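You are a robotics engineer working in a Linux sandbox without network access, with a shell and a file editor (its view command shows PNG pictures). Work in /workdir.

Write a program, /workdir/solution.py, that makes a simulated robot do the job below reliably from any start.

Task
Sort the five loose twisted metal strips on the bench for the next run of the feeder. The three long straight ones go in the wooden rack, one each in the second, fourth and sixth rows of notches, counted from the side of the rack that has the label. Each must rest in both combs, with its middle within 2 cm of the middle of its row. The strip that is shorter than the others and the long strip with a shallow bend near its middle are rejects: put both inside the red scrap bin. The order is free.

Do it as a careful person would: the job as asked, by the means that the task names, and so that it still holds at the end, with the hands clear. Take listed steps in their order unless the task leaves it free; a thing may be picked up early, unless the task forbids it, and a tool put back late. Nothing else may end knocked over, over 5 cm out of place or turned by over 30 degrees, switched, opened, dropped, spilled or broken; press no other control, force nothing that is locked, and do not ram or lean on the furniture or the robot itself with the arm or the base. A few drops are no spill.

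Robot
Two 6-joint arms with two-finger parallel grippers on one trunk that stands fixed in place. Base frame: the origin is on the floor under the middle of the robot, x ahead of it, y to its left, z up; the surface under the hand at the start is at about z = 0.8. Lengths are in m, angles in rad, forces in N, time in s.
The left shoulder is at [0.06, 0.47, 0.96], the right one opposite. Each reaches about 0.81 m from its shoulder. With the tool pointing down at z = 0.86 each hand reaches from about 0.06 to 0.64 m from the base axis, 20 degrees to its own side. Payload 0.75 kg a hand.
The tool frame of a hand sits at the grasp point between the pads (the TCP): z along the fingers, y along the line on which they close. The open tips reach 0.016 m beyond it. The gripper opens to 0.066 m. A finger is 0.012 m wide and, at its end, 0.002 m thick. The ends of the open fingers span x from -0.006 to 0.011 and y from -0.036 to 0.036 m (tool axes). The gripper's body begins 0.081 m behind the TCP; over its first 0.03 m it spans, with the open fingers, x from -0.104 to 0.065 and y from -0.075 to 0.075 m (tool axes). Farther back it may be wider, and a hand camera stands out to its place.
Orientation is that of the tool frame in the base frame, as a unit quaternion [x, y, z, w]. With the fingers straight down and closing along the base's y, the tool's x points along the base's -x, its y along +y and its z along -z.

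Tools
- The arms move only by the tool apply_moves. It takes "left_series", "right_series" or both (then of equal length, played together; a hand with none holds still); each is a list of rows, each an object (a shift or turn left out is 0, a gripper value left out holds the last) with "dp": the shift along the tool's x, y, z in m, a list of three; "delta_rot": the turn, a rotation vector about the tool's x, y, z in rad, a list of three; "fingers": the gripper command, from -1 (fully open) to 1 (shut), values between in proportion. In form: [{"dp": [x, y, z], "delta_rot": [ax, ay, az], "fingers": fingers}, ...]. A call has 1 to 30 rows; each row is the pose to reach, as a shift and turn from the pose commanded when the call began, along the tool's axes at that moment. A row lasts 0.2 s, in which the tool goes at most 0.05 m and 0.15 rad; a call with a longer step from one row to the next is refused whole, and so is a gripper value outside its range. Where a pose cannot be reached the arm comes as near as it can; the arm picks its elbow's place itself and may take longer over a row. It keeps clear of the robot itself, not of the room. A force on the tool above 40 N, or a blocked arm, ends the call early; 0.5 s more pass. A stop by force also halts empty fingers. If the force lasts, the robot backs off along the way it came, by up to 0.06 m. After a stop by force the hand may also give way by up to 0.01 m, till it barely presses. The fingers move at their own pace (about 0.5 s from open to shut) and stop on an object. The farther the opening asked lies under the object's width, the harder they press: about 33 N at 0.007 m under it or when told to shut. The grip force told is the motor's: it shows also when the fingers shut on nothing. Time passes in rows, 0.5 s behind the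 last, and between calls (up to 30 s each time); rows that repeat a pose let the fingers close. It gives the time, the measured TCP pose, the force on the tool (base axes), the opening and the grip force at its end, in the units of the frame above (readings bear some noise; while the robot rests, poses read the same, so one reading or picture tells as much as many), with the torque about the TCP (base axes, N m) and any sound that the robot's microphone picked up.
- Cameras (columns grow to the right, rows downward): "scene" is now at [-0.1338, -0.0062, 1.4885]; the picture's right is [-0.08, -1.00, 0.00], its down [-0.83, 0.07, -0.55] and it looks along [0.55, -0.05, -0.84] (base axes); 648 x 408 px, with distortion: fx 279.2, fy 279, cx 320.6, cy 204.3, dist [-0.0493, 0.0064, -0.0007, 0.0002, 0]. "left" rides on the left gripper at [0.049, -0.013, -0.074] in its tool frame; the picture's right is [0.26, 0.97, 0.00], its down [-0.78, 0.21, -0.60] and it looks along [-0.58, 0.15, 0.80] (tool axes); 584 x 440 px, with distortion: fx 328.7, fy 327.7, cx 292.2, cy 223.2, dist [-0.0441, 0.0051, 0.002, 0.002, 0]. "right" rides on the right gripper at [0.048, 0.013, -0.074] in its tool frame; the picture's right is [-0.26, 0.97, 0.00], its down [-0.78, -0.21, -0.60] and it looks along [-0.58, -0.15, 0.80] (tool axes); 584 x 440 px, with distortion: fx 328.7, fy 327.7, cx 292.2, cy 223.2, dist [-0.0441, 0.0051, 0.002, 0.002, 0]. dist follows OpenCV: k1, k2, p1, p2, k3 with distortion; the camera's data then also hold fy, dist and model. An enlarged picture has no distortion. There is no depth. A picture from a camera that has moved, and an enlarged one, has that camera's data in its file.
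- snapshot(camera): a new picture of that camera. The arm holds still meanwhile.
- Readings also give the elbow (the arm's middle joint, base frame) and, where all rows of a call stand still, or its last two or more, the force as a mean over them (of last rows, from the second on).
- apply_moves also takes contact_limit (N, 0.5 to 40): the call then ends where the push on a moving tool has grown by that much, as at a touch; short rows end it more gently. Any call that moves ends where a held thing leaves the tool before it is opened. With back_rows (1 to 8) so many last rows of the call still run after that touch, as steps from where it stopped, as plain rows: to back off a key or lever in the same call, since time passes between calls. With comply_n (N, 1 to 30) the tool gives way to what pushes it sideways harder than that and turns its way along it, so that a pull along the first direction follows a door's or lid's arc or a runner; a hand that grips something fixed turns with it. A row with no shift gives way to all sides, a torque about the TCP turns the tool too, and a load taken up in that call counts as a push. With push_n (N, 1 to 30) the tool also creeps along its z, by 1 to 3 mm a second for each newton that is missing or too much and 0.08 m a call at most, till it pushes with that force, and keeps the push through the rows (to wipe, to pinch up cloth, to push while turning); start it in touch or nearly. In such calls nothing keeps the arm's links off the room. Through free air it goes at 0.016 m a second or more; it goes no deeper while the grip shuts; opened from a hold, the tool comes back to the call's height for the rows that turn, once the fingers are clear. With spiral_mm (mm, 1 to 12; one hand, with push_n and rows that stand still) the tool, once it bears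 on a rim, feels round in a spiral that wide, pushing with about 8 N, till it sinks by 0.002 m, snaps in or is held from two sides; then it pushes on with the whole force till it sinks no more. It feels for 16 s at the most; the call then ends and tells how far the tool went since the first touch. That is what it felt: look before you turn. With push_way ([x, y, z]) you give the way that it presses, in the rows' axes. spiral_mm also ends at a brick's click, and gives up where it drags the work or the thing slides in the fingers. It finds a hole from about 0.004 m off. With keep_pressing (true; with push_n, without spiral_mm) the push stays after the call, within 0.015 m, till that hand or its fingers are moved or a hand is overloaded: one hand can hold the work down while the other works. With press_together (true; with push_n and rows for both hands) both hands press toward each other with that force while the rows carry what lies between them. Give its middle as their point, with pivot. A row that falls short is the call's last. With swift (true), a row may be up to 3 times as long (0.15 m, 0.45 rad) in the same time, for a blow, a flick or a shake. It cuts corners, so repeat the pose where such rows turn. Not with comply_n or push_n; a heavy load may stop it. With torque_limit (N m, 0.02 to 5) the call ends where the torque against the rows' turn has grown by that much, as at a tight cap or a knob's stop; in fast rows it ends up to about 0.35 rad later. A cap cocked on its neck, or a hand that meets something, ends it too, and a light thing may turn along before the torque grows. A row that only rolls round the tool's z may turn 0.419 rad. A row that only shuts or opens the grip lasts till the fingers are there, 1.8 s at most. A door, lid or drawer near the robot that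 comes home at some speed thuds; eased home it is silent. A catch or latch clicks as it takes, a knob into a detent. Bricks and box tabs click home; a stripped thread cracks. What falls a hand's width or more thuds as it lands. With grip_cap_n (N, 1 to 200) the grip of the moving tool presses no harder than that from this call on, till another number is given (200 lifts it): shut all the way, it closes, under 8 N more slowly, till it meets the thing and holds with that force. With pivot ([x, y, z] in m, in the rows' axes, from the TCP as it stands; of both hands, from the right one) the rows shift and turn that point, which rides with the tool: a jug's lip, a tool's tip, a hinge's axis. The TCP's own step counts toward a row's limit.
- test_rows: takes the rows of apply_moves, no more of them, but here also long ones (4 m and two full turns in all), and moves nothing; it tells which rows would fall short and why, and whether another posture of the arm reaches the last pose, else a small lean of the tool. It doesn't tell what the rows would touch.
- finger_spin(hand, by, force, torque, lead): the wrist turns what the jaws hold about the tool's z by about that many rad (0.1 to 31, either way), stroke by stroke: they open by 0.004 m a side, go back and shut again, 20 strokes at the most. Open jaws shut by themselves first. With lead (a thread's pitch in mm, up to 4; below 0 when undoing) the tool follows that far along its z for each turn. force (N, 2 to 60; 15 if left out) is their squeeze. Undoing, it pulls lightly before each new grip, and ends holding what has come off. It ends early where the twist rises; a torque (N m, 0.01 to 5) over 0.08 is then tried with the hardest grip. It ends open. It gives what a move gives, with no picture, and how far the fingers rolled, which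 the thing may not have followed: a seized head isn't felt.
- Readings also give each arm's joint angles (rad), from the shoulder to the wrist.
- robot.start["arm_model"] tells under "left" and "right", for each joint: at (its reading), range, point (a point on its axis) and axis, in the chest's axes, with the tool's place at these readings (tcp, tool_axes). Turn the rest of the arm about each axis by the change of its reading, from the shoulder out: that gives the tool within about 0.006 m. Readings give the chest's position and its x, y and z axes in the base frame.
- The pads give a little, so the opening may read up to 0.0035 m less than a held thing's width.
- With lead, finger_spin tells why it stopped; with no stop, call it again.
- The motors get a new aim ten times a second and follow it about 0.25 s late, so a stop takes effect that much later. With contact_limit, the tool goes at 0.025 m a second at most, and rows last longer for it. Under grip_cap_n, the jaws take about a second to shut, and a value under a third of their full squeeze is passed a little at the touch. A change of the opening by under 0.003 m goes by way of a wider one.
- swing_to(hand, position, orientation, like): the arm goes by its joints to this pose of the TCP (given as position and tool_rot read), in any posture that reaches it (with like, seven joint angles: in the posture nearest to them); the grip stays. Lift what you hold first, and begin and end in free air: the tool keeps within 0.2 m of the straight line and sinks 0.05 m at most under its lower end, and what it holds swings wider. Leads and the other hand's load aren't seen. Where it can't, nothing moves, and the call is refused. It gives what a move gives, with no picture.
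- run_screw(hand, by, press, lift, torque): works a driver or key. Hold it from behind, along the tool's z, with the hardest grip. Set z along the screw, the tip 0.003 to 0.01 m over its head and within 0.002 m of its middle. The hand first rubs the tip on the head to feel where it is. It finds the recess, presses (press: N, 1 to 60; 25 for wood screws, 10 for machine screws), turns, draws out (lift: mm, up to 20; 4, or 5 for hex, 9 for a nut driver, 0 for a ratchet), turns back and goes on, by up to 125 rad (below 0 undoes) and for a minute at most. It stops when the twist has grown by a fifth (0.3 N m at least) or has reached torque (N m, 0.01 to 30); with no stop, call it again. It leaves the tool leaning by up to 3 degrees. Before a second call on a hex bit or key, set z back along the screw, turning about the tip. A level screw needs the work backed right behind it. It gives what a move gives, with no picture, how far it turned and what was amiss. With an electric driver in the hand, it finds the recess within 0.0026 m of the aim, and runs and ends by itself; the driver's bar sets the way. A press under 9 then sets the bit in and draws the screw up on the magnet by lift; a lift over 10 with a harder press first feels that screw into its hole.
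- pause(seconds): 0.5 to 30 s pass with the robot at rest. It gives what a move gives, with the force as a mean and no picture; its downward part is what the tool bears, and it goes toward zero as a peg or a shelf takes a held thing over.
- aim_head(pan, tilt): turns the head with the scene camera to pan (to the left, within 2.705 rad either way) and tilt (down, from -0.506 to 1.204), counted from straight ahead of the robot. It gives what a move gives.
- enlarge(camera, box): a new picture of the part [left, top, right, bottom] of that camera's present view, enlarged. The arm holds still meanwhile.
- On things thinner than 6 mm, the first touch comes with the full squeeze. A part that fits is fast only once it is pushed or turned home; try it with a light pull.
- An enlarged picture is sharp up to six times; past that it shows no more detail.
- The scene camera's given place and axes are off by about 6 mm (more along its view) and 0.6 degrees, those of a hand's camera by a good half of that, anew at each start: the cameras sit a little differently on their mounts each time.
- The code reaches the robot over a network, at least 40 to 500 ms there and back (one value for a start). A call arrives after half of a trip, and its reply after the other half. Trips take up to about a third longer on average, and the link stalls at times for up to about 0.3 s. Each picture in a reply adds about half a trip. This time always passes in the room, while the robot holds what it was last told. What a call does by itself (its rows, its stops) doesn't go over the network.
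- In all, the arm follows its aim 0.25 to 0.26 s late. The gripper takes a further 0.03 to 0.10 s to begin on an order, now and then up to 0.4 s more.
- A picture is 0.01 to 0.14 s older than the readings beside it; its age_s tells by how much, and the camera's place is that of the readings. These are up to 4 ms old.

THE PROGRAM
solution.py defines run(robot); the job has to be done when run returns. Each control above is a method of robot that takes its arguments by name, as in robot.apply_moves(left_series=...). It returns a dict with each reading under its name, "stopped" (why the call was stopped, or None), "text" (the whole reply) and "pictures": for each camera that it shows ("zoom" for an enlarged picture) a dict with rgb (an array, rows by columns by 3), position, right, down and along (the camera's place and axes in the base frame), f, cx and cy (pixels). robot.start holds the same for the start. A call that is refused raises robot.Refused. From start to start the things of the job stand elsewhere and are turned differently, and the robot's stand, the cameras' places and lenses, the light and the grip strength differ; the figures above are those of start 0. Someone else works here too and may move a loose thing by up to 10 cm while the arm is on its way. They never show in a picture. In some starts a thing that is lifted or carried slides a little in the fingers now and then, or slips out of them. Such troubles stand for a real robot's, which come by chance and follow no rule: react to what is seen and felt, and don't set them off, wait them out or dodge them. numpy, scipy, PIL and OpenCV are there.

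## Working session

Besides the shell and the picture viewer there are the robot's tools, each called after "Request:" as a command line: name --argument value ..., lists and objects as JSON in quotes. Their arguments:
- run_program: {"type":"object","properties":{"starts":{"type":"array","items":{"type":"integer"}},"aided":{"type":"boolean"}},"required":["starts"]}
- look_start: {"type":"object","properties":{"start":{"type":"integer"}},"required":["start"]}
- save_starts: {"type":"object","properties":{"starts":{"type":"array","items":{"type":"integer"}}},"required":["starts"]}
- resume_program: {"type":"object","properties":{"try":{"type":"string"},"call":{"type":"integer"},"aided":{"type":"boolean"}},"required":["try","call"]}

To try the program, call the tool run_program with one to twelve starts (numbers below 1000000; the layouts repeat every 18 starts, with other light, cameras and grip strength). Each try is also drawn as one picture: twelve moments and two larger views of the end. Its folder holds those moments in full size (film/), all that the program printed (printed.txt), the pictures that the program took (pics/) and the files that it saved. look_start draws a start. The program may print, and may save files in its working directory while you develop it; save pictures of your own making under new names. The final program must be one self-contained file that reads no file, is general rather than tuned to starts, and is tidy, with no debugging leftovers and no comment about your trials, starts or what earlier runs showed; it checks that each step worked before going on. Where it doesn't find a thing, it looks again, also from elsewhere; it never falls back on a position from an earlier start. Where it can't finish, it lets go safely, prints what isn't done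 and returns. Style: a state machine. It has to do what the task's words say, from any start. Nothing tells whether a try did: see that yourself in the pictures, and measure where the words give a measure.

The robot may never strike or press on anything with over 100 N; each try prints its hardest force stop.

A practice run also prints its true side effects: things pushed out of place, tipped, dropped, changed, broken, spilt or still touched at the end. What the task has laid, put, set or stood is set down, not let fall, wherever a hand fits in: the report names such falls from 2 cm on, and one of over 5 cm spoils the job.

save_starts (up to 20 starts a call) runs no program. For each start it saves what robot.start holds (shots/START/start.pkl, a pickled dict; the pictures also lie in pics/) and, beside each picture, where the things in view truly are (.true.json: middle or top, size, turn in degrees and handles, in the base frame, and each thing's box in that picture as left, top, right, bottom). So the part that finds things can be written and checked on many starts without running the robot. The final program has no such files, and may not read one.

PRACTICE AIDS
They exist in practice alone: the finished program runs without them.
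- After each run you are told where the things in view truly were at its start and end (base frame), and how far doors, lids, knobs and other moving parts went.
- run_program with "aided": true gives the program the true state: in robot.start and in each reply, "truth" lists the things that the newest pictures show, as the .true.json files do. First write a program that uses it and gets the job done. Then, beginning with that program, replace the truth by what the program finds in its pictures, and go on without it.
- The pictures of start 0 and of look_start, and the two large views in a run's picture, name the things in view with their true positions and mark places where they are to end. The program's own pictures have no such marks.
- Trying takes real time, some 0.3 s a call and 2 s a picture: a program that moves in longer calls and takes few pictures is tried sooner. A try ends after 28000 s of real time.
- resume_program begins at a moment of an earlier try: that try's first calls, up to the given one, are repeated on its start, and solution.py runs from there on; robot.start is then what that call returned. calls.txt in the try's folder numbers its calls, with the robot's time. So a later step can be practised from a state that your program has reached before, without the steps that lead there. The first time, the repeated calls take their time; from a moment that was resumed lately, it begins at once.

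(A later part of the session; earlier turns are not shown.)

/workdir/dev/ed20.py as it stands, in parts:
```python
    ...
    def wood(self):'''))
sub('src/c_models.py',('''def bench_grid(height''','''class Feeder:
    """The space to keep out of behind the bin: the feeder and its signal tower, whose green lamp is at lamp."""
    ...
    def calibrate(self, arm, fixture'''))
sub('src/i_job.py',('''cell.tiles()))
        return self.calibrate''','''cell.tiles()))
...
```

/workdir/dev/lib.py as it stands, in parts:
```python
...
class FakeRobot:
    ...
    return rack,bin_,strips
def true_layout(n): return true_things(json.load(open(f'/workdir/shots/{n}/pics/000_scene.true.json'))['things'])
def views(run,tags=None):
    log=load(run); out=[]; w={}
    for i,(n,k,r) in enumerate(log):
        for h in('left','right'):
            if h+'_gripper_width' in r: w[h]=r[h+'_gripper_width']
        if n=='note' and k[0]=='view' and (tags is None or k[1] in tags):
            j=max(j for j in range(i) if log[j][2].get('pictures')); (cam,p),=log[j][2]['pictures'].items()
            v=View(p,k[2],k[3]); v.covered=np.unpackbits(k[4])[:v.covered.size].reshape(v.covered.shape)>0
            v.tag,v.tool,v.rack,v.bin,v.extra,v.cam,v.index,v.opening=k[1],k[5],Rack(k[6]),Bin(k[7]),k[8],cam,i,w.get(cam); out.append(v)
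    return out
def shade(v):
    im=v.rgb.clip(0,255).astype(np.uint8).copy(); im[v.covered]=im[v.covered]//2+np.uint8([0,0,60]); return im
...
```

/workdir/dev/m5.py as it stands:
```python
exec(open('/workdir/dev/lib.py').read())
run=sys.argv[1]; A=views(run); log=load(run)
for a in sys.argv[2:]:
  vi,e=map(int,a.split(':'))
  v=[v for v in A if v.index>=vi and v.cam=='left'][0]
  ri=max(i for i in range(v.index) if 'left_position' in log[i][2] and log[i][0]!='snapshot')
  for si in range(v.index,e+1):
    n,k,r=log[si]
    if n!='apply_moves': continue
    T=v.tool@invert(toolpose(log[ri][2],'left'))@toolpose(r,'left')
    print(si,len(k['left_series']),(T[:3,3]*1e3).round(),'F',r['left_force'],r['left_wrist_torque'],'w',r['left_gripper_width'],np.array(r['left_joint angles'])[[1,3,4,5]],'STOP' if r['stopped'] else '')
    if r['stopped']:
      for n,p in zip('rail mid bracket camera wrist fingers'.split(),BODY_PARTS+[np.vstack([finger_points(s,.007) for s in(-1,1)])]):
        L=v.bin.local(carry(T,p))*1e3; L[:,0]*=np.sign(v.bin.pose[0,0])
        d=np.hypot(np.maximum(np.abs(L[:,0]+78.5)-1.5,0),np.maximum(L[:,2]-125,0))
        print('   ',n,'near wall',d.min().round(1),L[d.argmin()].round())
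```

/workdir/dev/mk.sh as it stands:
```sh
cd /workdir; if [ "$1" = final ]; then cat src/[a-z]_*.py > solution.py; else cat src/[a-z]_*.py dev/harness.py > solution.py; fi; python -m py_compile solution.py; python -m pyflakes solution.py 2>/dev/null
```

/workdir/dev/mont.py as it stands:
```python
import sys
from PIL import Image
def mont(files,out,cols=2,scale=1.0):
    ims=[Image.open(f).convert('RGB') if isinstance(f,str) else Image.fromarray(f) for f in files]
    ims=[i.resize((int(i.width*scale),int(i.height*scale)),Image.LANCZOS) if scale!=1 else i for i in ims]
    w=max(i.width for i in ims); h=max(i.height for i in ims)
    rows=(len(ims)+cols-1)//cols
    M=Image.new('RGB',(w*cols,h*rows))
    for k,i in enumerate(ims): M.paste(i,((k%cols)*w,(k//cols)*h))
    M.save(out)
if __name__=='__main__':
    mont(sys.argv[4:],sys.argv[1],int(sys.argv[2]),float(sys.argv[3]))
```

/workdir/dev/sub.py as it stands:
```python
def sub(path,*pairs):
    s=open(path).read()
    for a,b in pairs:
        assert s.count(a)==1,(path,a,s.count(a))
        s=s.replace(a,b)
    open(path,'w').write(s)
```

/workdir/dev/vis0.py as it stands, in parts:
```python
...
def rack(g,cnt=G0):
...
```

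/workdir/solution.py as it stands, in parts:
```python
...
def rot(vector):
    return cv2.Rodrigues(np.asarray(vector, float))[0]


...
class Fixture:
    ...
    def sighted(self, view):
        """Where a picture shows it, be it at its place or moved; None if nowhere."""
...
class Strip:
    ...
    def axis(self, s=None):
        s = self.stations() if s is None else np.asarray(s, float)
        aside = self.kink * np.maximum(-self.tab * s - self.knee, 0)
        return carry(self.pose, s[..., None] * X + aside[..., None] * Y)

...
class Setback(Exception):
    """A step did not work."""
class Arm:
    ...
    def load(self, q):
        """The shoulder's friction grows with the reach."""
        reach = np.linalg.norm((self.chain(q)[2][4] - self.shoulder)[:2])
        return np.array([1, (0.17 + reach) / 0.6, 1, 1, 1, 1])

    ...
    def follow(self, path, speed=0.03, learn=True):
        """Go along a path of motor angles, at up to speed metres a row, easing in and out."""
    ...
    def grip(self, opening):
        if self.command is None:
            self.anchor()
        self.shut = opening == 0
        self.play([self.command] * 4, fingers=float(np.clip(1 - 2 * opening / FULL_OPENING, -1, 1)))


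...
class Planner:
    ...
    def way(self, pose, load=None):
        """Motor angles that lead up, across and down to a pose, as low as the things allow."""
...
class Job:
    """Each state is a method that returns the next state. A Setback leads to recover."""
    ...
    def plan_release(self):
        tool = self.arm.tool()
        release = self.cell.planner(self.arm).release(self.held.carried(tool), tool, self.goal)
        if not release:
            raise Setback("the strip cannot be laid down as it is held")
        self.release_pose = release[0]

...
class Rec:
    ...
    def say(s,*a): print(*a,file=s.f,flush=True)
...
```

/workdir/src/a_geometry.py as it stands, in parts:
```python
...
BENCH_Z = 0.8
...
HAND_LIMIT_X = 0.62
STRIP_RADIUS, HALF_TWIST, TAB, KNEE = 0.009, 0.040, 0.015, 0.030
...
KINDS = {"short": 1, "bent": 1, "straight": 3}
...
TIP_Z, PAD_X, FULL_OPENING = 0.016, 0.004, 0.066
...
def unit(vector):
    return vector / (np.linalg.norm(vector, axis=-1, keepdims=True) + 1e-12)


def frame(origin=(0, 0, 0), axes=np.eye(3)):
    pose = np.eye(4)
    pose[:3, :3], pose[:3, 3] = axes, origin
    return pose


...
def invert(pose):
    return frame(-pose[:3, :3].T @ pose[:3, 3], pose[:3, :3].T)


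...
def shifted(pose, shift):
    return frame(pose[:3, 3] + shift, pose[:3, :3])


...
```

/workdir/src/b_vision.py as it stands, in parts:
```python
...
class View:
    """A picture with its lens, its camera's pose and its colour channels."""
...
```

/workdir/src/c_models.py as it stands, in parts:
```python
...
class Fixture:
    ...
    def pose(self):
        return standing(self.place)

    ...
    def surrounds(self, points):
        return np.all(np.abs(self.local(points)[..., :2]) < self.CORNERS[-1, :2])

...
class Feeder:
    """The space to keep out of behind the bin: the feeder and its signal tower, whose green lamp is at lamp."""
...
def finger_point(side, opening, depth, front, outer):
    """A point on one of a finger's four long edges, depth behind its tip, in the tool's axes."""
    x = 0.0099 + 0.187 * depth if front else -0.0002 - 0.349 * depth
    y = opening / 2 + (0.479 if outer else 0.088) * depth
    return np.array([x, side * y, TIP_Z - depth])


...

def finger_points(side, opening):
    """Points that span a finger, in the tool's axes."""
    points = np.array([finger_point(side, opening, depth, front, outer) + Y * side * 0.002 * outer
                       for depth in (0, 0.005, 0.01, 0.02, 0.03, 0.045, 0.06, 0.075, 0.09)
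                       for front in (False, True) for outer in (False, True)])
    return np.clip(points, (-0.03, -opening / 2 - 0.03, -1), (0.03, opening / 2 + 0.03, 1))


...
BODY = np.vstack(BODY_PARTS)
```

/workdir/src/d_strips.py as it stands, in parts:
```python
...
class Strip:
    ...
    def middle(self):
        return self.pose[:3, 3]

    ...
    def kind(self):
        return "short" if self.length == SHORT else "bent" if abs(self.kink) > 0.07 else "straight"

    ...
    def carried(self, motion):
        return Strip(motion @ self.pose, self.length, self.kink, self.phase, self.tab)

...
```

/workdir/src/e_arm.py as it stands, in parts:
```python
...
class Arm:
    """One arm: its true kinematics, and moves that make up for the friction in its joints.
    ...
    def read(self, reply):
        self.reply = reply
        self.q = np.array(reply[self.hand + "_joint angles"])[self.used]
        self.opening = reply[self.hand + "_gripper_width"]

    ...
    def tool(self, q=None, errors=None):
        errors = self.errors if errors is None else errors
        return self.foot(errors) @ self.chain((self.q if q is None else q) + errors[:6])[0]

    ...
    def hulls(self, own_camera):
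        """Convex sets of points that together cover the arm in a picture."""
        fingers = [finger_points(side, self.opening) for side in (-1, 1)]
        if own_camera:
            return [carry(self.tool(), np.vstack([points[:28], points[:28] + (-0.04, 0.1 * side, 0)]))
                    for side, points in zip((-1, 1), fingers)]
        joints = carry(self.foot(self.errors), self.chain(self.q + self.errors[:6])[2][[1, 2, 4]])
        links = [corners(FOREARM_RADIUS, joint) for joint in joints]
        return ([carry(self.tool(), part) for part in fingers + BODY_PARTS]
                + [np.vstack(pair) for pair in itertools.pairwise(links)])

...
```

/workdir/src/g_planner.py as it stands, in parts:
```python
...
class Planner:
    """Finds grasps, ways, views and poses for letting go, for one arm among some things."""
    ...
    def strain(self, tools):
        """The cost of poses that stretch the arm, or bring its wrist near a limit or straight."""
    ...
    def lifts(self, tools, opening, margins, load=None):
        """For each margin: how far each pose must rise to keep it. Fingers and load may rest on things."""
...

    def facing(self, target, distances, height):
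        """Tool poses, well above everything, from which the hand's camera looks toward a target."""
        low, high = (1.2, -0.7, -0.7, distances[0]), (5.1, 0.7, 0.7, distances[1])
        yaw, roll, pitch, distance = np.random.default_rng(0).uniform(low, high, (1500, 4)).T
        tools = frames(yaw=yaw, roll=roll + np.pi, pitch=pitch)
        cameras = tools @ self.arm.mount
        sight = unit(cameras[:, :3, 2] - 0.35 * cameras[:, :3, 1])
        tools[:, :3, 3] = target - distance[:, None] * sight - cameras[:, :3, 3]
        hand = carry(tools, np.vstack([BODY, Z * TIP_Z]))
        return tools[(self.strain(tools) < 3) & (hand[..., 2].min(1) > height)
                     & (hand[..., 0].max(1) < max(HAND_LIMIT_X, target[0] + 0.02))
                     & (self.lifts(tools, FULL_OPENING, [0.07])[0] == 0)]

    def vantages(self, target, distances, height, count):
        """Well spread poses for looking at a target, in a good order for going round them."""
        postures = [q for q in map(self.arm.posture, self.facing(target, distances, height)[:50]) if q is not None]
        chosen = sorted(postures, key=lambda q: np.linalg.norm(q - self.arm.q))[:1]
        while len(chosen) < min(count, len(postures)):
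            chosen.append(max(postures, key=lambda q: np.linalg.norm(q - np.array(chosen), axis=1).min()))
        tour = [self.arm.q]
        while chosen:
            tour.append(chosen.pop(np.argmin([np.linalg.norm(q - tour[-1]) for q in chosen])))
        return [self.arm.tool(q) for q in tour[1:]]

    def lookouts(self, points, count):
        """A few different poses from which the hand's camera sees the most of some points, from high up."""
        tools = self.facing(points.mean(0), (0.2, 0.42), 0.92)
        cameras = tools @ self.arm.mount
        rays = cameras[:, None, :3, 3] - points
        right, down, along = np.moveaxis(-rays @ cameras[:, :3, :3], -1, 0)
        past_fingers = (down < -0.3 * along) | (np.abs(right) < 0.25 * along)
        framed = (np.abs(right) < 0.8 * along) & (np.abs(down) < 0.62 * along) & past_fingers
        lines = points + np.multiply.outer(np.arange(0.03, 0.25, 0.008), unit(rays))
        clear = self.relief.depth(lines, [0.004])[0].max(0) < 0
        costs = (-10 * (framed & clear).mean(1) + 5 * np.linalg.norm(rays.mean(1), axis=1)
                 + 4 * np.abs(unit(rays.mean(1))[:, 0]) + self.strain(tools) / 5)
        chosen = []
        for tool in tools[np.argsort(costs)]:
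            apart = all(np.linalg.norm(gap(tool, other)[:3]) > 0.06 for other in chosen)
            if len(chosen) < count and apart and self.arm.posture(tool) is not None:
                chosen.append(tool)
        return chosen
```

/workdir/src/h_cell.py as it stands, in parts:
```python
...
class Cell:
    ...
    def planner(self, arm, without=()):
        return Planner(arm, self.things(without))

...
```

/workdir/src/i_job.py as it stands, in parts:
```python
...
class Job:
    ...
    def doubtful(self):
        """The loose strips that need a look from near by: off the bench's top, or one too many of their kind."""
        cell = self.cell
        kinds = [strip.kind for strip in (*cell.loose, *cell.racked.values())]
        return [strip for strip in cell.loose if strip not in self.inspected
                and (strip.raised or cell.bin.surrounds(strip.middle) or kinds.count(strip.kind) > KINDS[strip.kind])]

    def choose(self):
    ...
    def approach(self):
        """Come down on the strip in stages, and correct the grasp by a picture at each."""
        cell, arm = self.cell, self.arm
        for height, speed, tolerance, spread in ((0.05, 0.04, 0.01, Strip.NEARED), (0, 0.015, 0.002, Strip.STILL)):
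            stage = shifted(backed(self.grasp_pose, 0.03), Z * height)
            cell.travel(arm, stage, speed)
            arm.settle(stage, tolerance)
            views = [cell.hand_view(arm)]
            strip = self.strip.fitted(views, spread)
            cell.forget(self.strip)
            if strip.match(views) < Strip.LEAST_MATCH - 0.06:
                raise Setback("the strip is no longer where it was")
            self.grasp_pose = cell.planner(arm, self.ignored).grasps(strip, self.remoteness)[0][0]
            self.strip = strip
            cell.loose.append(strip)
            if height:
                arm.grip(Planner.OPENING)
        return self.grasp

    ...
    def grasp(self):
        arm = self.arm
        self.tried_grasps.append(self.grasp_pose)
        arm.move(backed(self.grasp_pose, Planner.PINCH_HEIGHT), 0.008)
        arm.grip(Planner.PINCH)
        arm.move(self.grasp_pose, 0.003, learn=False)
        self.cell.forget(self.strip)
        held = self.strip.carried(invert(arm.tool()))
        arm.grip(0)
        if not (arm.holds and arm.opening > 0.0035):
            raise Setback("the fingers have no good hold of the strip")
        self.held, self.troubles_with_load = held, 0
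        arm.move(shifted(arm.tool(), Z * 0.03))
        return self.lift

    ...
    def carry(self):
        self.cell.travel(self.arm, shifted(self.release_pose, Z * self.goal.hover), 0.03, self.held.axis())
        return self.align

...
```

```bash
cd /workdir && export OMP_NUM_THREADS=1; python - <<'E'
import sys; sys.path.insert(0,'dev')
from sub import sub
sub('dev/lib.py',("            v=View(p,k[2],k[3]); v.covered","            if k[4].size!=(p['rgb'].shape[0]*p['rgb'].shape[1]+7)//8: continue\n            v=View(p,k[2],k[3]); v.covered"))
E
python dev/m5.py 016_start2001 150:157 166:172; python dev/m5.py 016_start2002 135:144 160:169 188:197 
```

```text
155 3 [509. 103. 984.] F [-15.0, 17.9, -5.5] [-0.35, -0.11, -0.21] w 0.0069 [ 0.52   1.218 -0.585  1.045] 
156 13 [525.  94. 927.] F [0.5, 0.0, -1.0] [-0.17, -0.08, -0.19] w 0.0068 [ 0.579  1.36  -0.775  0.796] STOP
    rail near wall 58.3 [-118.   50.  169.]
    mid near wall 57.6 [-119.   61.  167.]
    bracket near wall 70.4 [-125.  -10.  179.]
    camera near wall 43.3 [-107.   91.  159.]
    wrist near wall 82.8 [-137.   59.  185.]
    fingers near wall 5.9 [-71.  38. 122.]
157 2 [522.  96. 936.] F [-1.0, 2.5, -10.2] [-0.16, -0.16, -0.21] w 0.0068 [ 0.574  1.326 -0.726  0.853] 
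171 3 [518.  83. 984.] F [1.9, -2.6, -8.5] [-0.03, -0.11, -0.05] w 0.0068 [ 0.55   1.246 -0.806  0.953] 
172 13 [531.  75. 931.] F [-3.4, 3.7, -0.8] [0.02, 0.1, -0.07] w 0.0066 [ 0.62   1.367 -1.07   0.768] STOP
    rail near wall 50.9 [-122.   31.  154.]
    mid near wall 50.4 [-118.   44.  158.]
    bracket near wall 63.8 [-126.  -27.  169.]
    camera near wall 35.5 [-110.   73.  144.]
    wrist near wall 75.5 [-138.   41.  173.]
    fingers near wall 0.0 [-79.  23. 125.]
140 6 [385.  -6. 825.] F [-8.8, 12.1, 3.8] [0.27, 0.22, 0.07] w 0.026 [ 0.634  1.513 -0.171  0.534] 
141 4 [387.  -6. 827.] F [-8.4, 11.2, 2.3] [-0.09, -0.14, -0.05] w 0.0142 [ 0.635  1.508 -0.157  0.534] 
142 3 [387.  -8. 825.] F [-8.2, 14.3, 2.9] [-0.17, -0.03, -0.02] w 0.0142 [ 0.642  1.501 -0.159  0.534] 
143 4 [387.  -8. 825.] F [-3.0, 5.8, 4.6] [0.06, 0.19, 0.11] w 0.0031 [ 0.642  1.501 -0.175  0.534] 
144 4 [387.  -8. 825.] F [-1.4, 4.2, -0.4] [-0.41, -0.09, 0.0] w 0.0263 [ 0.642  1.499 -0.175  0.536] 
165 6 [392.  35. 825.] F [-8.3, 10.8, 3.5] [0.26, 0.25, 0.14] w 0.026 [ 0.562  1.648 -0.25   0.494] 
166 4 [392.  34. 825.] F [-9.1, 11.1, 2.9] [-0.1, -0.15, -0.11] w 0.0139 [ 0.564  1.646 -0.244  0.494] 
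167 2 [394.  31. 824.] F [-10.3, 12.2, 2.7] [-0.29, -0.22, -0.12] w 0.0139 [ 0.576  1.628 -0.241  0.496] 
168 4 [396.  31. 824.] F [-9.0, 11.6, 3.0] [-0.36, -0.19, -0.13] w 0.0032 [ 0.576  1.627 -0.239  0.496] 
169 4 [396.  31. 824.] F [-1.6, 2.5, 0.0] [-0.28, -0.13, -0.05] w 0.0265 [ 0.576  1.627 -0.239  0.496] 
193 6 [387.  -6. 824.] F [-8.7, 12.4, 3.7] [0.43, 0.18, 0.05] w 0.0258 [ 0.634  1.522 -0.143  0.511] 
194 4 [388.  -7. 825.] F [-7.8, 14.1, 2.2] [-0.38, -0.13, -0.04] w 0.0142 [ 0.635  1.517 -0.154  0.511] 
195 3 [389.  -8. 824.] F [-8.7, 12.8, 2.4] [-0.02, -0.09, -0.15] w 0.0142 [ 0.642  1.51  -0.15   0.511] 
196 4 [389.  -9. 824.] F [-8.3, 10.6, 3.1] [-0.12, -0.12, -0.12] w 0.0032 [ 0.642  1.508 -0.148  0.513] 
197 4 [389.  -9. 824.] F [-1.5, 4.7, -0.5] [-0.39, -0.14, 0.0] w 0.0264 [ 0.642  1.506 -0.148  0.513] 
```

```bash
cd /workdir && export OMP_NUM_THREADS=1; sed -n '/^241 /,/^283 /p' runs/016_start2002/trace.txt | cut -c1-170; grep -h "check_bin" runs/016*/trace.txt | cut -c1-120; cat > dev/m12.py <<'E'
exec(open('/workdir/dev/lib.py').read())
V=[v for v in views('016_start2002',['check_bin','inspect']) if 240<v.index<284 and v.cam=='left']
mont([shade(v) for v in V][:6],'/workdir/dev/o.png',3,0.9); print([(v.index,v.pose[:3,3].round(2)) for v in V])
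E
python dev/m12.py
```

```text
241 432s c8 check_bin sho(563,108,813 y80.2 p0)  
247 432s c3 survey str(249,-348,810 y89.9 p0) str(315,-359,809 y89.9 p0) str(441,-362,809 y89.9 p0) str(591,-32,815 y91.0 p-0) R[] B1 
251 432s c0 choose  
251 442s c7 inspect str(250,-348,808 y89.8 p-0) m0.43 LOOSE  
259 442s c0 choose  
259 454s c8 inspect str(316,-359,809 y89.7 p-0) m0.46 LOOSE  
267 454s c0 choose  
267 468s c9 inspect str(441,-363,809 y89.7 p-0) m0.46 LOOSE  
275 468s c0 choose  
275 485s c8 inspect sho(589,17,817 y91.9 p2) m0.34 ok  
283 485s c1 choose str(441,-363,809 y89.7 p-0) r RowGoal6 lean[0 0] h[-10.9  -0.9   9.5] y3 m0.34  
125 237s c11 check_bin sho(578,134,813 y100.2 p0)  
169 309s c9 check_bin ben(561,77,813 y99.0 p-0) sho(571,134,813 y98.8 p0)   
124 236s c6 check_bin sho(568,135,813 y97.5 p0)  
169 318s c11 check_bin ben(589,105,817 y95.8 p-0) sho(574,136,815 y96.7 p0)   
121 217s c6 check_bin sho(574,256,813 y95.4 p0)  
163 288s c12 check_bin sho(584,256,813 y95.6 p0) ben(563,225,813 y94.0 p-0)   
121 213s c6 check_bin sho(626,112,813 y91.0 p0)  
258 412s c7 check_bin sho(640,109,813 y90.9 p0) ben(619,64,813 y89.0 p0)   
120 209s c5 check_bin sho(563,110,813 y80.3 p0)  
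241 432s c8 check_bin sho(563,108,813 y80.2 p0)  
121 220s c7 check_bin   
203 356s c9 check_bin sho(557,132,813 y90.1 p0) str(576,116,813 y89.7 p-0)   
126 217s c6 check_bin sho(653,117,813 y74.7 p-0)  
174 296s c10 check_bin sho(661,133,815 y73.5 p-0) ben(643,128,812 y71.2 p-0)   
125 219s c6 check_bin sho(620,105,813 y90.3 p-0)  
175 297s c10 check_bin ben(596,79,813 y85.2 p0) str(618,92,813 y87.9 p-0)   
[(244, array([0.48, 0.25, 1.19])), (277, array([0.44, 0.26, 1.06]))]
```

View /workdir/dev/o.png

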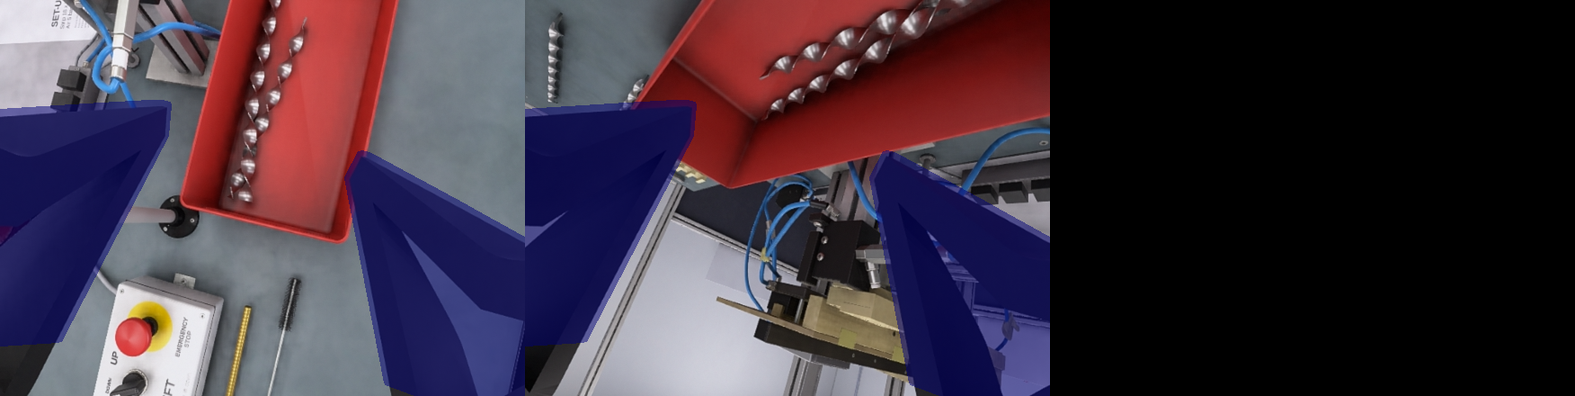

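```bash
cd /workdir && export OMP_NUM_THREADS=1; cat > dev/ed21.py <<'E'
import sys; sys.path.insert(0,'/workdir/dev')
from sub import sub
sub('src/c_models.py',('''def finger_points(side, opening):
    """Points that span a finger, in the tool's axes."""
    points = np.array([finger_point(side, opening, depth, front, outer) + Y * side * 0.002 * outer
                       for depth in (0, 0.005, 0.01, 0.02, 0.03, 0.045, 0.06, 0.075, 0.09)
''','''def finger_points(side, opening, length=0.09):
    """Points that span a finger from its tip on, in the tool's axes."""
    points = np.array([finger_point(side, opening, depth, front, outer) + Y * side * 0.002 * outer
                       for depth in np.linspace(0, length, 23)
'''))
sub('src/e_arm.py',('''        fingers = [finger_points(side, self.opening) for side in (-1, 1)]
        if own_camera:
            return [carry(self.tool(), np.vstack([points[:28], points[:28] + (-0.04, 0.1 * side, 0)]))
''','''        fingers = [finger_points(side, self.opening, 0.06 if own_camera else 0.09) for side in (-1, 1)]
        if own_camera:
            return [carry(self.tool(), np.vstack([points, points + (-0.04, 0.1 * side, 0)]))
'''))
sub('src/g_planner.py',('''    def facing(self, target, distances, height):
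        """Tool poses, well above everything, from which the hand's camera looks toward a target."""
        low, high = (1.2, -0.7, -0.7, distances[0]), (5.1, 0.7, 0.7, distances[1])
        yaw, roll, pitch, distance = np.random.default_rng(0).uniform(low, high, (1500, 4)).T
''','''    def facing(self, target, distances, aims, height, margin):
        """Tool poses, clear of everything, whose camera has a target by the tangents aims above its middle."""
        low, high = np.transpose([(1.2, 5.1), (-0.7, 0.7), (-0.7, 0.7), distances, aims])
        yaw, roll, pitch, distance, aim = np.random.default_rng(0).uniform(low, high, (4000, 5)).T
'''),
('- 0.35 * cameras[:, :3, 1])','- aim[:, None] * cameras[:, :3, 1])'),
('''        hand = carry(tools, np.vstack([BODY, Z * TIP_Z]))
        return tools[(self.strain(tools) < 3) & (hand[..., 2].min(1) > height)
                     & (hand[..., 0].max(1) < max(HAND_LIMIT_X, target[0] + 0.02))
                     & (self.lifts(tools, FULL_OPENING, [0.07])[0] == 0)]
''','''        tools = tools[self.strain(tools) < 3]
        hand = carry(tools, np.vstack([BODY, Z * TIP_Z]))
        return tools[(hand[..., 2].min(1) > height) & (hand[..., 0].max(1) < max(HAND_LIMIT_X, target[0] + 0.02))
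                     & (self.lifts(tools, FULL_OPENING, [margin])[0] == 0)]
'''),
('''        postures = [q for q in map(self.arm.posture, self.facing(target, distances, height)[:50]) if q is not None]
''','''        tools = self.facing(target, distances, (0.35, 0.35), height, 0.07)
        postures = [q for q in map(self.arm.posture, tools[:50]) if q is not None]
'''),
('self.facing(points.mean(0), (0.2, 0.42), 0.92)','self.facing(points.mean(0), (0.2, 0.42), (0.05, 0.5), 0.92, 0.044)'),
('(-10 * (framed & clear)','(-20 * (framed & clear)'),
)
sub('src/i_job.py',('arm.opening > 0.0035','arm.opening > 0.0026'),
('''            self.grasp_pose = cell.planner(arm, self.ignored).grasps(strip, self.remoteness)[0][0]
''','''            sunk = 0 if strip.raised else BENCH_Z + STRIP_RADIUS - strip.middle[2]
            grasps = cell.planner(arm, self.ignored).grasps(strip.carried(frame(Z * sunk)), self.remoteness)
            self.grasp_pose = shifted(grasps[0][0], -Z * sunk)
'''),
('''        """The loose strips that need a look from near by: off the bench's top, or one too many of their kind."""
        cell = self.cell
        kinds = [strip.kind for strip in (*cell.loose, *cell.racked.values())]
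        return [strip for strip in cell.loose if strip not in self.inspected
                and (strip.raised or cell.bin.surrounds(strip.middle) or kinds.count(strip.kind) > KINDS[strip.kind])]
''','''        """The loose strips that need a look from near by: those off the bench's top, or too many of their kind."""
        cell = self.cell
        kinds = [strip.kind for strip in (*cell.loose, *cell.racked.values())]
        strips = [strip for strip in cell.loose if strip not in self.inspected]
        return ([strip for strip in strips if strip.raised or cell.bin.surrounds(strip.middle)]
                or [strip for strip in strips if kinds.count(strip.kind) > KINDS[strip.kind]])
'''))
E
python dev/ed21.py; sh dev/mk.sh; python dev/p1.py bin 0 1 2 3 4 5 6 7 8 > /tmp/a.txt & python dev/p1.py bin 9 10 11 12 13 14 15 16 17 > /tmp/b.txt; wait; cat /tmp/a.txt /tmp/b.txt; grep -h "approach" runs/016*/trace.txt | grep -o "[a-z]*([0-9,-]* " | awk -F, '{print substr($1,1,3),$3}' | sort | uniq -c
```

```text
0 sh st -41 c  7 lean[27  4] m[8] fall 10/10 x-56 str0.56 | be st  26 c 18 lean[ 22 -10] m[6] fall 19/19 x-44 str0.57
1 sh st -41 c  6 lean[27  4] m[8] fall 10/10 x-56 str0.54 | be st  67 c 18 lean[19  3] m[6] fall 19/17 x-44 str0.57
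2 sh st  -1 c  8 lean[22  2] m[8] fall 15/15 x-48 str0.52 | be st -16 c 11 lean[18  1] m[8] fall 18/18 x-44 str0.56
3 sh st  71 c 16 lean[27  0] m[6] fall  4/ 4 x 52 str0.57 | be st  67 c 35 lean[ 24 -13] m[4] fall 18/18 x 48 str0.57
4 sh st -41 c 10 lean[22  0] m[8] fall 15/15 x 48 str0.57 | be st -18 c 13 lean[ 23 -13] m[8] fall 20/18 x 52 str0.57
5 sh st  -1 c 11 lean[27  0] m[8] fall 10/10 x-56 str0.57 | be st  24 c 17 lean[ 22 -13] m[6] fall 18/18 x-44 str0.56
6 sh st  -9 c 10 lean[22  0] m[8] fall 15/15 x 48 str0.57 | be st  65 c 11 lean[16  0] m[8] fall 18/18 x 44 str0.56
7 sh st -41 c 11 lean[27  0] m[6] fall  4/ 4 x 52 str0.56 | be st -25 c 16 lean[ 24 -13] m[8] fall 21/18 x 52 str0.57
8 sh st  -1 c  8 lean[22  0] m[8] fall 15/15 x 48 str0.54 | be st  25 c 11 lean[16  0] m[8] fall 18/18 x 44 str0.56
9 sh st -41 c 33 lean[31 -8] m[4] fall  5/ 5 x-56 str0.57 | be st -21 c 48 lean[ 27 -22] m[4] fall 27/16 x-56 str0.58
10 sh st  31 c 12 lean[27  0] m[6] fall  4/ 4 x 52 str0.57 | be st  64 c 20 lean[ 17 -14] m[8] fall 25/25 x 40 str0.58
11 sh st  -1 c  8 lean[22  0] m[8] fall 12/12 x 48 str0.56 | be st -14 c 15 lean[23  0] m[8] fall 21/18 x 52 str0.57
12 sh st  -9 c  8 lean[27  0] m[8] fall 10/10 x-56 str0.57 | be st  24 c 12 lean[18  0] m[8] fall 18/18 x-44 str0.57
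13 sh st  31 c 11 lean[27  0] m[6] fall  4/ 4 x 52 str0.56 | be st  26 c 18 lean[ 20 -14] m[6] fall 19/19 x 44 str0.57
14 sh st  -9 c 10 lean[22  0] m[8] fall 15/15 x 48 str0.57 | be st  61 c 12 lean[16  0] m[8] fall 18/18 x 40 str0.56
15 sh st  -1 c  9 lean[22  0] m[8] fall 15/15 x-48 str0.55 | be st  24 c 12 lean[18  0] m[8] fall 18/18 x-44 str0.57
16 sh st  71 c 16 lean[27  0] m[6] fall  4/ 4 x 52 str0.57 | be st  66 c 34 lean[ 20 -14] m[6] fall 19/19 x 44 str0.59
17 sh st  34 c 11 lean[ 28 -13] m[8] fall 17/17 x 56 str0.56 | be st -57 c 15 lean[ 27 -10] m[8] fall 21/18 x 60 str0.57
      2 ben 807 
      6 ben 808 
      3 ben 809 
      1 ben 810 
      2 sho 807 
      3 sho 808 
      1 sho 809 
      1 sho 810 
      1 sho 811 
      1 str 809 
     22 str 810 
      1 str 811 
```

```bash
cd /workdir && export OMP_NUM_THREADS=1; cat > dev/m13.py <<'E'
exec(open('/workdir/dev/lib.py').read())
def cover(P,tool,points):
    cam=tool@P.arm.mount; r,d,a=carry(invert(cam),points).T
    fr=(abs(r)<.85*a)&(abs(d)<.65*a)&((d<-.3*a)|(abs(r)<.25*a)); lines=points+np.multiply.outer(np.arange(0.03,0.25,0.008),unit(cam[:3,3]-points))
    return (fr&(P.relief.depth(lines,[.002])[0].max(0)<0)).mean(),np.linalg.norm(cam[:3,3]-points.mean(0))
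for n in (0,2,3,4,5,8,9,14,17):
    rb=FakeRobot(n); rack,bin_,S_=true_layout(n); L=Arm(rb,'left'); R=Arm(rb,'right')
    th=[rack,bin_,Feeder(np.r_[rack.place[:2]+(.07,.606),0])]
    pts=carry(bin_.pose,[(.05*np.sign(bin_.pose[0,0]),y,.012) for y in np.linspace(-.16,.16,11)])
    P=Planner(L,th); t=time.time(); o=' '.join('%.2f/%.2f'%cover(P,t,pts) for t in P.lookouts(pts,4)); t=time.time()-t
    pts=carry(rack.pose,[(.075,y,.033) for y in np.linspace(-.16,.16,11)]); Q=Planner(R,th)
    print(n,o,f'{t:.1f}s | rack',' '.join('%.2f/%.2f'%cover(Q,t,pts) for t in Q.lookouts(pts,3)),len(P.vantages(bin_.pose[:3,3],(.3,.5),1.0,7)),len(Q.vantages(rack.pose[:3,3],(.2,.36),.94,7)))
V=[v for v in views('016_start2003',['check_bin']) if v.index<200]
mont([shade(v) for v in V][:6],'/workdir/dev/o.png',2,0.9)
E
python dev/m13.py; sed -n '/^121 /,/^203 /p' runs/016_start2003/trace.txt | cut -c1-150
```

```text
0 1.00/0.40 1.00/0.35 1.00/0.35 1.00/0.40 0.6s | rack 1.00/0.35 1.00/0.36 1.00/0.31 7 7
2 1.00/0.41 1.00/0.40 1.00/0.40 1.00/0.35 1.2s | rack 1.00/0.35 1.00/0.31 1.00/0.36 7 7
3 1.00/0.35 1.00/0.40 1.00/0.35 1.00/0.36 0.9s | rack 1.00/0.34 1.00/0.32 1.00/0.39 7 7
4 1.00/0.40 1.00/0.31 1.00/0.35 1.00/0.40 0.8s | rack 1.00/0.35 1.00/0.36 1.00/0.31 7 7
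5 1.00/0.42 1.00/0.40 1.00/0.35 1.00/0.40 0.6s | rack 1.00/0.35 1.00/0.36 1.00/0.31 7 7
8 1.00/0.41 1.00/0.40 1.00/0.35 1.00/0.31 0.8s | rack 1.00/0.35 1.00/0.31 1.00/0.36 7 7
9 1.00/0.35 1.00/0.35 1.00/0.37 1.00/0.40 0.6s | rack 1.00/0.34 1.00/0.37 1.00/0.37 7 7
14 1.00/0.40 1.00/0.35 1.00/0.31 1.00/0.40 0.7s | rack 1.00/0.35 1.00/0.31 1.00/0.36 7 7
17 1.00/0.40 1.00/0.35 1.00/0.35 1.00/0.40 0.6s | rack 1.00/0.35 1.00/0.36 1.00/0.31 7 7
121 220s c7 check_bin   
126 220s c5 survey str(433,-386,809 y90.0 p0) str(357,-381,809 y90.0 p-0) str(230,-343,809 y89.8 p-0) ben(344,86,809 y85.6 p-0) str(579,175,815 y90.5 
130 220s c0 choose  
130 233s c9 inspect str(434,-387,809 y89.8 p-0) m0.44 LOOSE  
138 233s c0 choose  
138 246s c9 inspect str(357,-381,809 y89.7 p-0) m0.44 LOOSE  
146 246s c0 choose  
146 261s c8 inspect str(231,-343,808 y89.7 p-0) m0.43 LOOSE  
154 261s c0 choose  
154 275s c10 inspect sho(582,144,812 y90.5 p0) m0.48 ok  
162 275s c3 choose ben(344,86,809 y85.6 p-0) l BinGoal lean[  0 -14] h[-18.3  -1.8  15.7] y5 m0.48  
162 300s c3 approach ben(344,86,808 y85.5 p0) l BinGoal lean[  0 -14] h[-22.5  -3.   17.5] y6 m0.46  
   end miss [ 0.5 -1.6  1.3] [-0.1 -0.   0.2] F [-9.1, 11.2, 3.0]
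173 309s c0 grasp w5.2 h[-20.5  -3.5  18.4] y6.7 p-14.7 
178 309s c3 lift w5.2 h[-20.5  -4.8  18. ] y9.6 p-15.1 m0.45 ben(342,85,837 y82.9 p1)  
182 316s c0 carry  
183 316s c3 align w4.7 h[-20.   -5.8  19.1] y11.6 p-16.0 m0.51 ben(569,102,969 y89.4 p1)  rel lean[ 18 -14] z834 
   end miss [ 2.2 -0.6  6.2] [-0.3 -0.5  0. ] F [4.6, -4.6, 4.9]
189 340s c0 lay ben(572,102,832 y90.8 p-0) m0.45  
203 356s c9 check_bin sho(557,132,813 y90.1 p0) str(576,116,813 y89.7 p-0)   
```

View /workdir/dev/o.png

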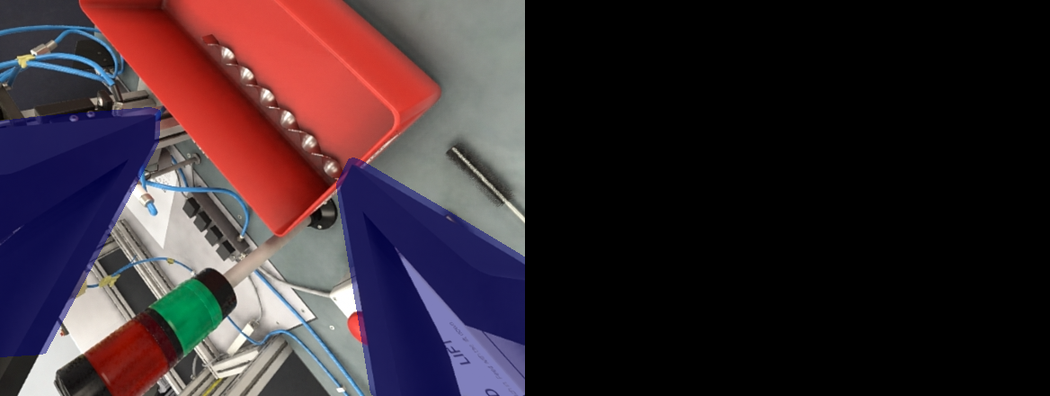

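```bash
cd /workdir && cat > dev/faults.py <<'E'

# ---- dev fault injection
import os as _os, re as _re
FAULTS={}
exec(open('/workdir/dev/fault_list.txt').read()) if False else None
#LIST#
def _inject():
    m=_re.findall(r'start(\d+)',_os.getcwd()); 
    return int(m[-1]) if m else None
_run0=run
def run(robot):
    n=_inject()
    if n is None:
        T=[t for t in robot.start['truth'] if 'short' in t['name']][0]; n=min(SIG,key=lambda k:np.linalg.norm(np.array(SIG[k])-T['centre'][:2]))
    plan=dict(FAULTS.get(n%18,{})); print('faults',n%18,plan)
    c0,a0=Job.carry,Job.approach
    def carry_(j):
        f=plan.get(j.picks); arm=j.arm; cell=j.cell
        if f and f[0]=='drop':
            del plan[j.picks]
            path=cell.planner(arm,[cell.feeder]).way(shifted(j.release_pose,Z*j.goal.hover),j.held.axis())
            P=np.array([arm.tool(q)[:3,3] for q in path]); d=np.r_[0,np.cumsum(np.linalg.norm(np.diff(P,axis=0),axis=1))]
            k=max(2,int(np.searchsorted(d,f[1]*d[-1]))); arm.follow(path[:k]); arm.grip(0.035); arm.grip(0)
            j.robot.say('   INJECT drop at',arm.tool()[:3,3]*1e3); arm.command,arm.stopped=None,True
            raise Setback('injected drop')
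        if f and f[0]=='slide':
            del plan[j.picks]
            arm.read(j.robot.apply_moves(**{arm.hand+'_series':[{'fingers':1.0}]*f[2]},grip_cap_n=f[1]))
            arm.read(j.robot.apply_moves(**{arm.hand+'_series':[{'fingers':1.0}]*3},grip_cap_n=200)); j.robot.say('   INJECT slide',arm.opening)
        if f and f[0]=='goal':
            del plan[j.picks]; fx=j.goal.fixture; b=fx.pose; fx.place=fx.place+f[1]; cell.sighted[fx]=cell.sighted[fx]+f[1]
            for s in cell.strips:
                if np.all(np.abs(carry(invert(b),s.middle)[:2])<fx.CORNERS[-1,:2]): s.pose=fx.pose@invert(b)@s.pose
            j.robot.say('   INJECT goal'); j.plan_release()
        return c0(j)
    def approach_(j):
        f=plan.get(j.picks)
        if f and f[0]=='move':
            del plan[j.picks]; M=frame(j.strip.middle+[*f[1][:2],0],rot(Z*f[1][2]))@frame(-j.strip.middle)
            j.strip.pose=M@j.strip.pose; j.grasp_pose=M@j.grasp_pose; j.robot.say('   INJECT move')
        return a0(j)
    carry_.__name__='carry'; approach_.__name__='approach'
    Job.carry,Job.approach=carry_,approach_
    _run0(robot)
E
sed -i '/fault_list/d' dev/faults.py
cat > dev/mkf.py <<'E'
import json,subprocess,sys
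subprocess.run('sh dev/mk.sh',shell=True)
SIG={n:[t for t in json.load(open(f'shots/{n}/pics/000_scene.true.json'))['things'] if 'short' in t['name']][0]['centre'][:2] for n in range(18)}
open('solution.py','a').write(open('dev/faults.py').read().replace('#LIST#',f'SIG={SIG}\n'+open('dev/fault_list.txt').read()))
E
cat > dev/fault_list.txt <<'E'
FAULTS={
 6:{1:('drop',0.55),4:('move',(-0.02,0.06,0.0)),5:('drop',0.8)},
 8:{2:('drop',0.75),4:('slide',1.5,5),5:('drop',0.5)},
 11:{1:('move',(0.0,-0.08,0.0)),2:('slide',1,6),3:('goal',(-0.03,0.04,0.1)),5:('drop',0.97)},
 16:{3:('drop',0.9),5:('goal',(-0.02,-0.05,-0.1)),6:('move',(0.0,0.04,0.0))},
}
E
python dev/mkf.py; python -m py_compile solution.py
```

```text
(no output)
```

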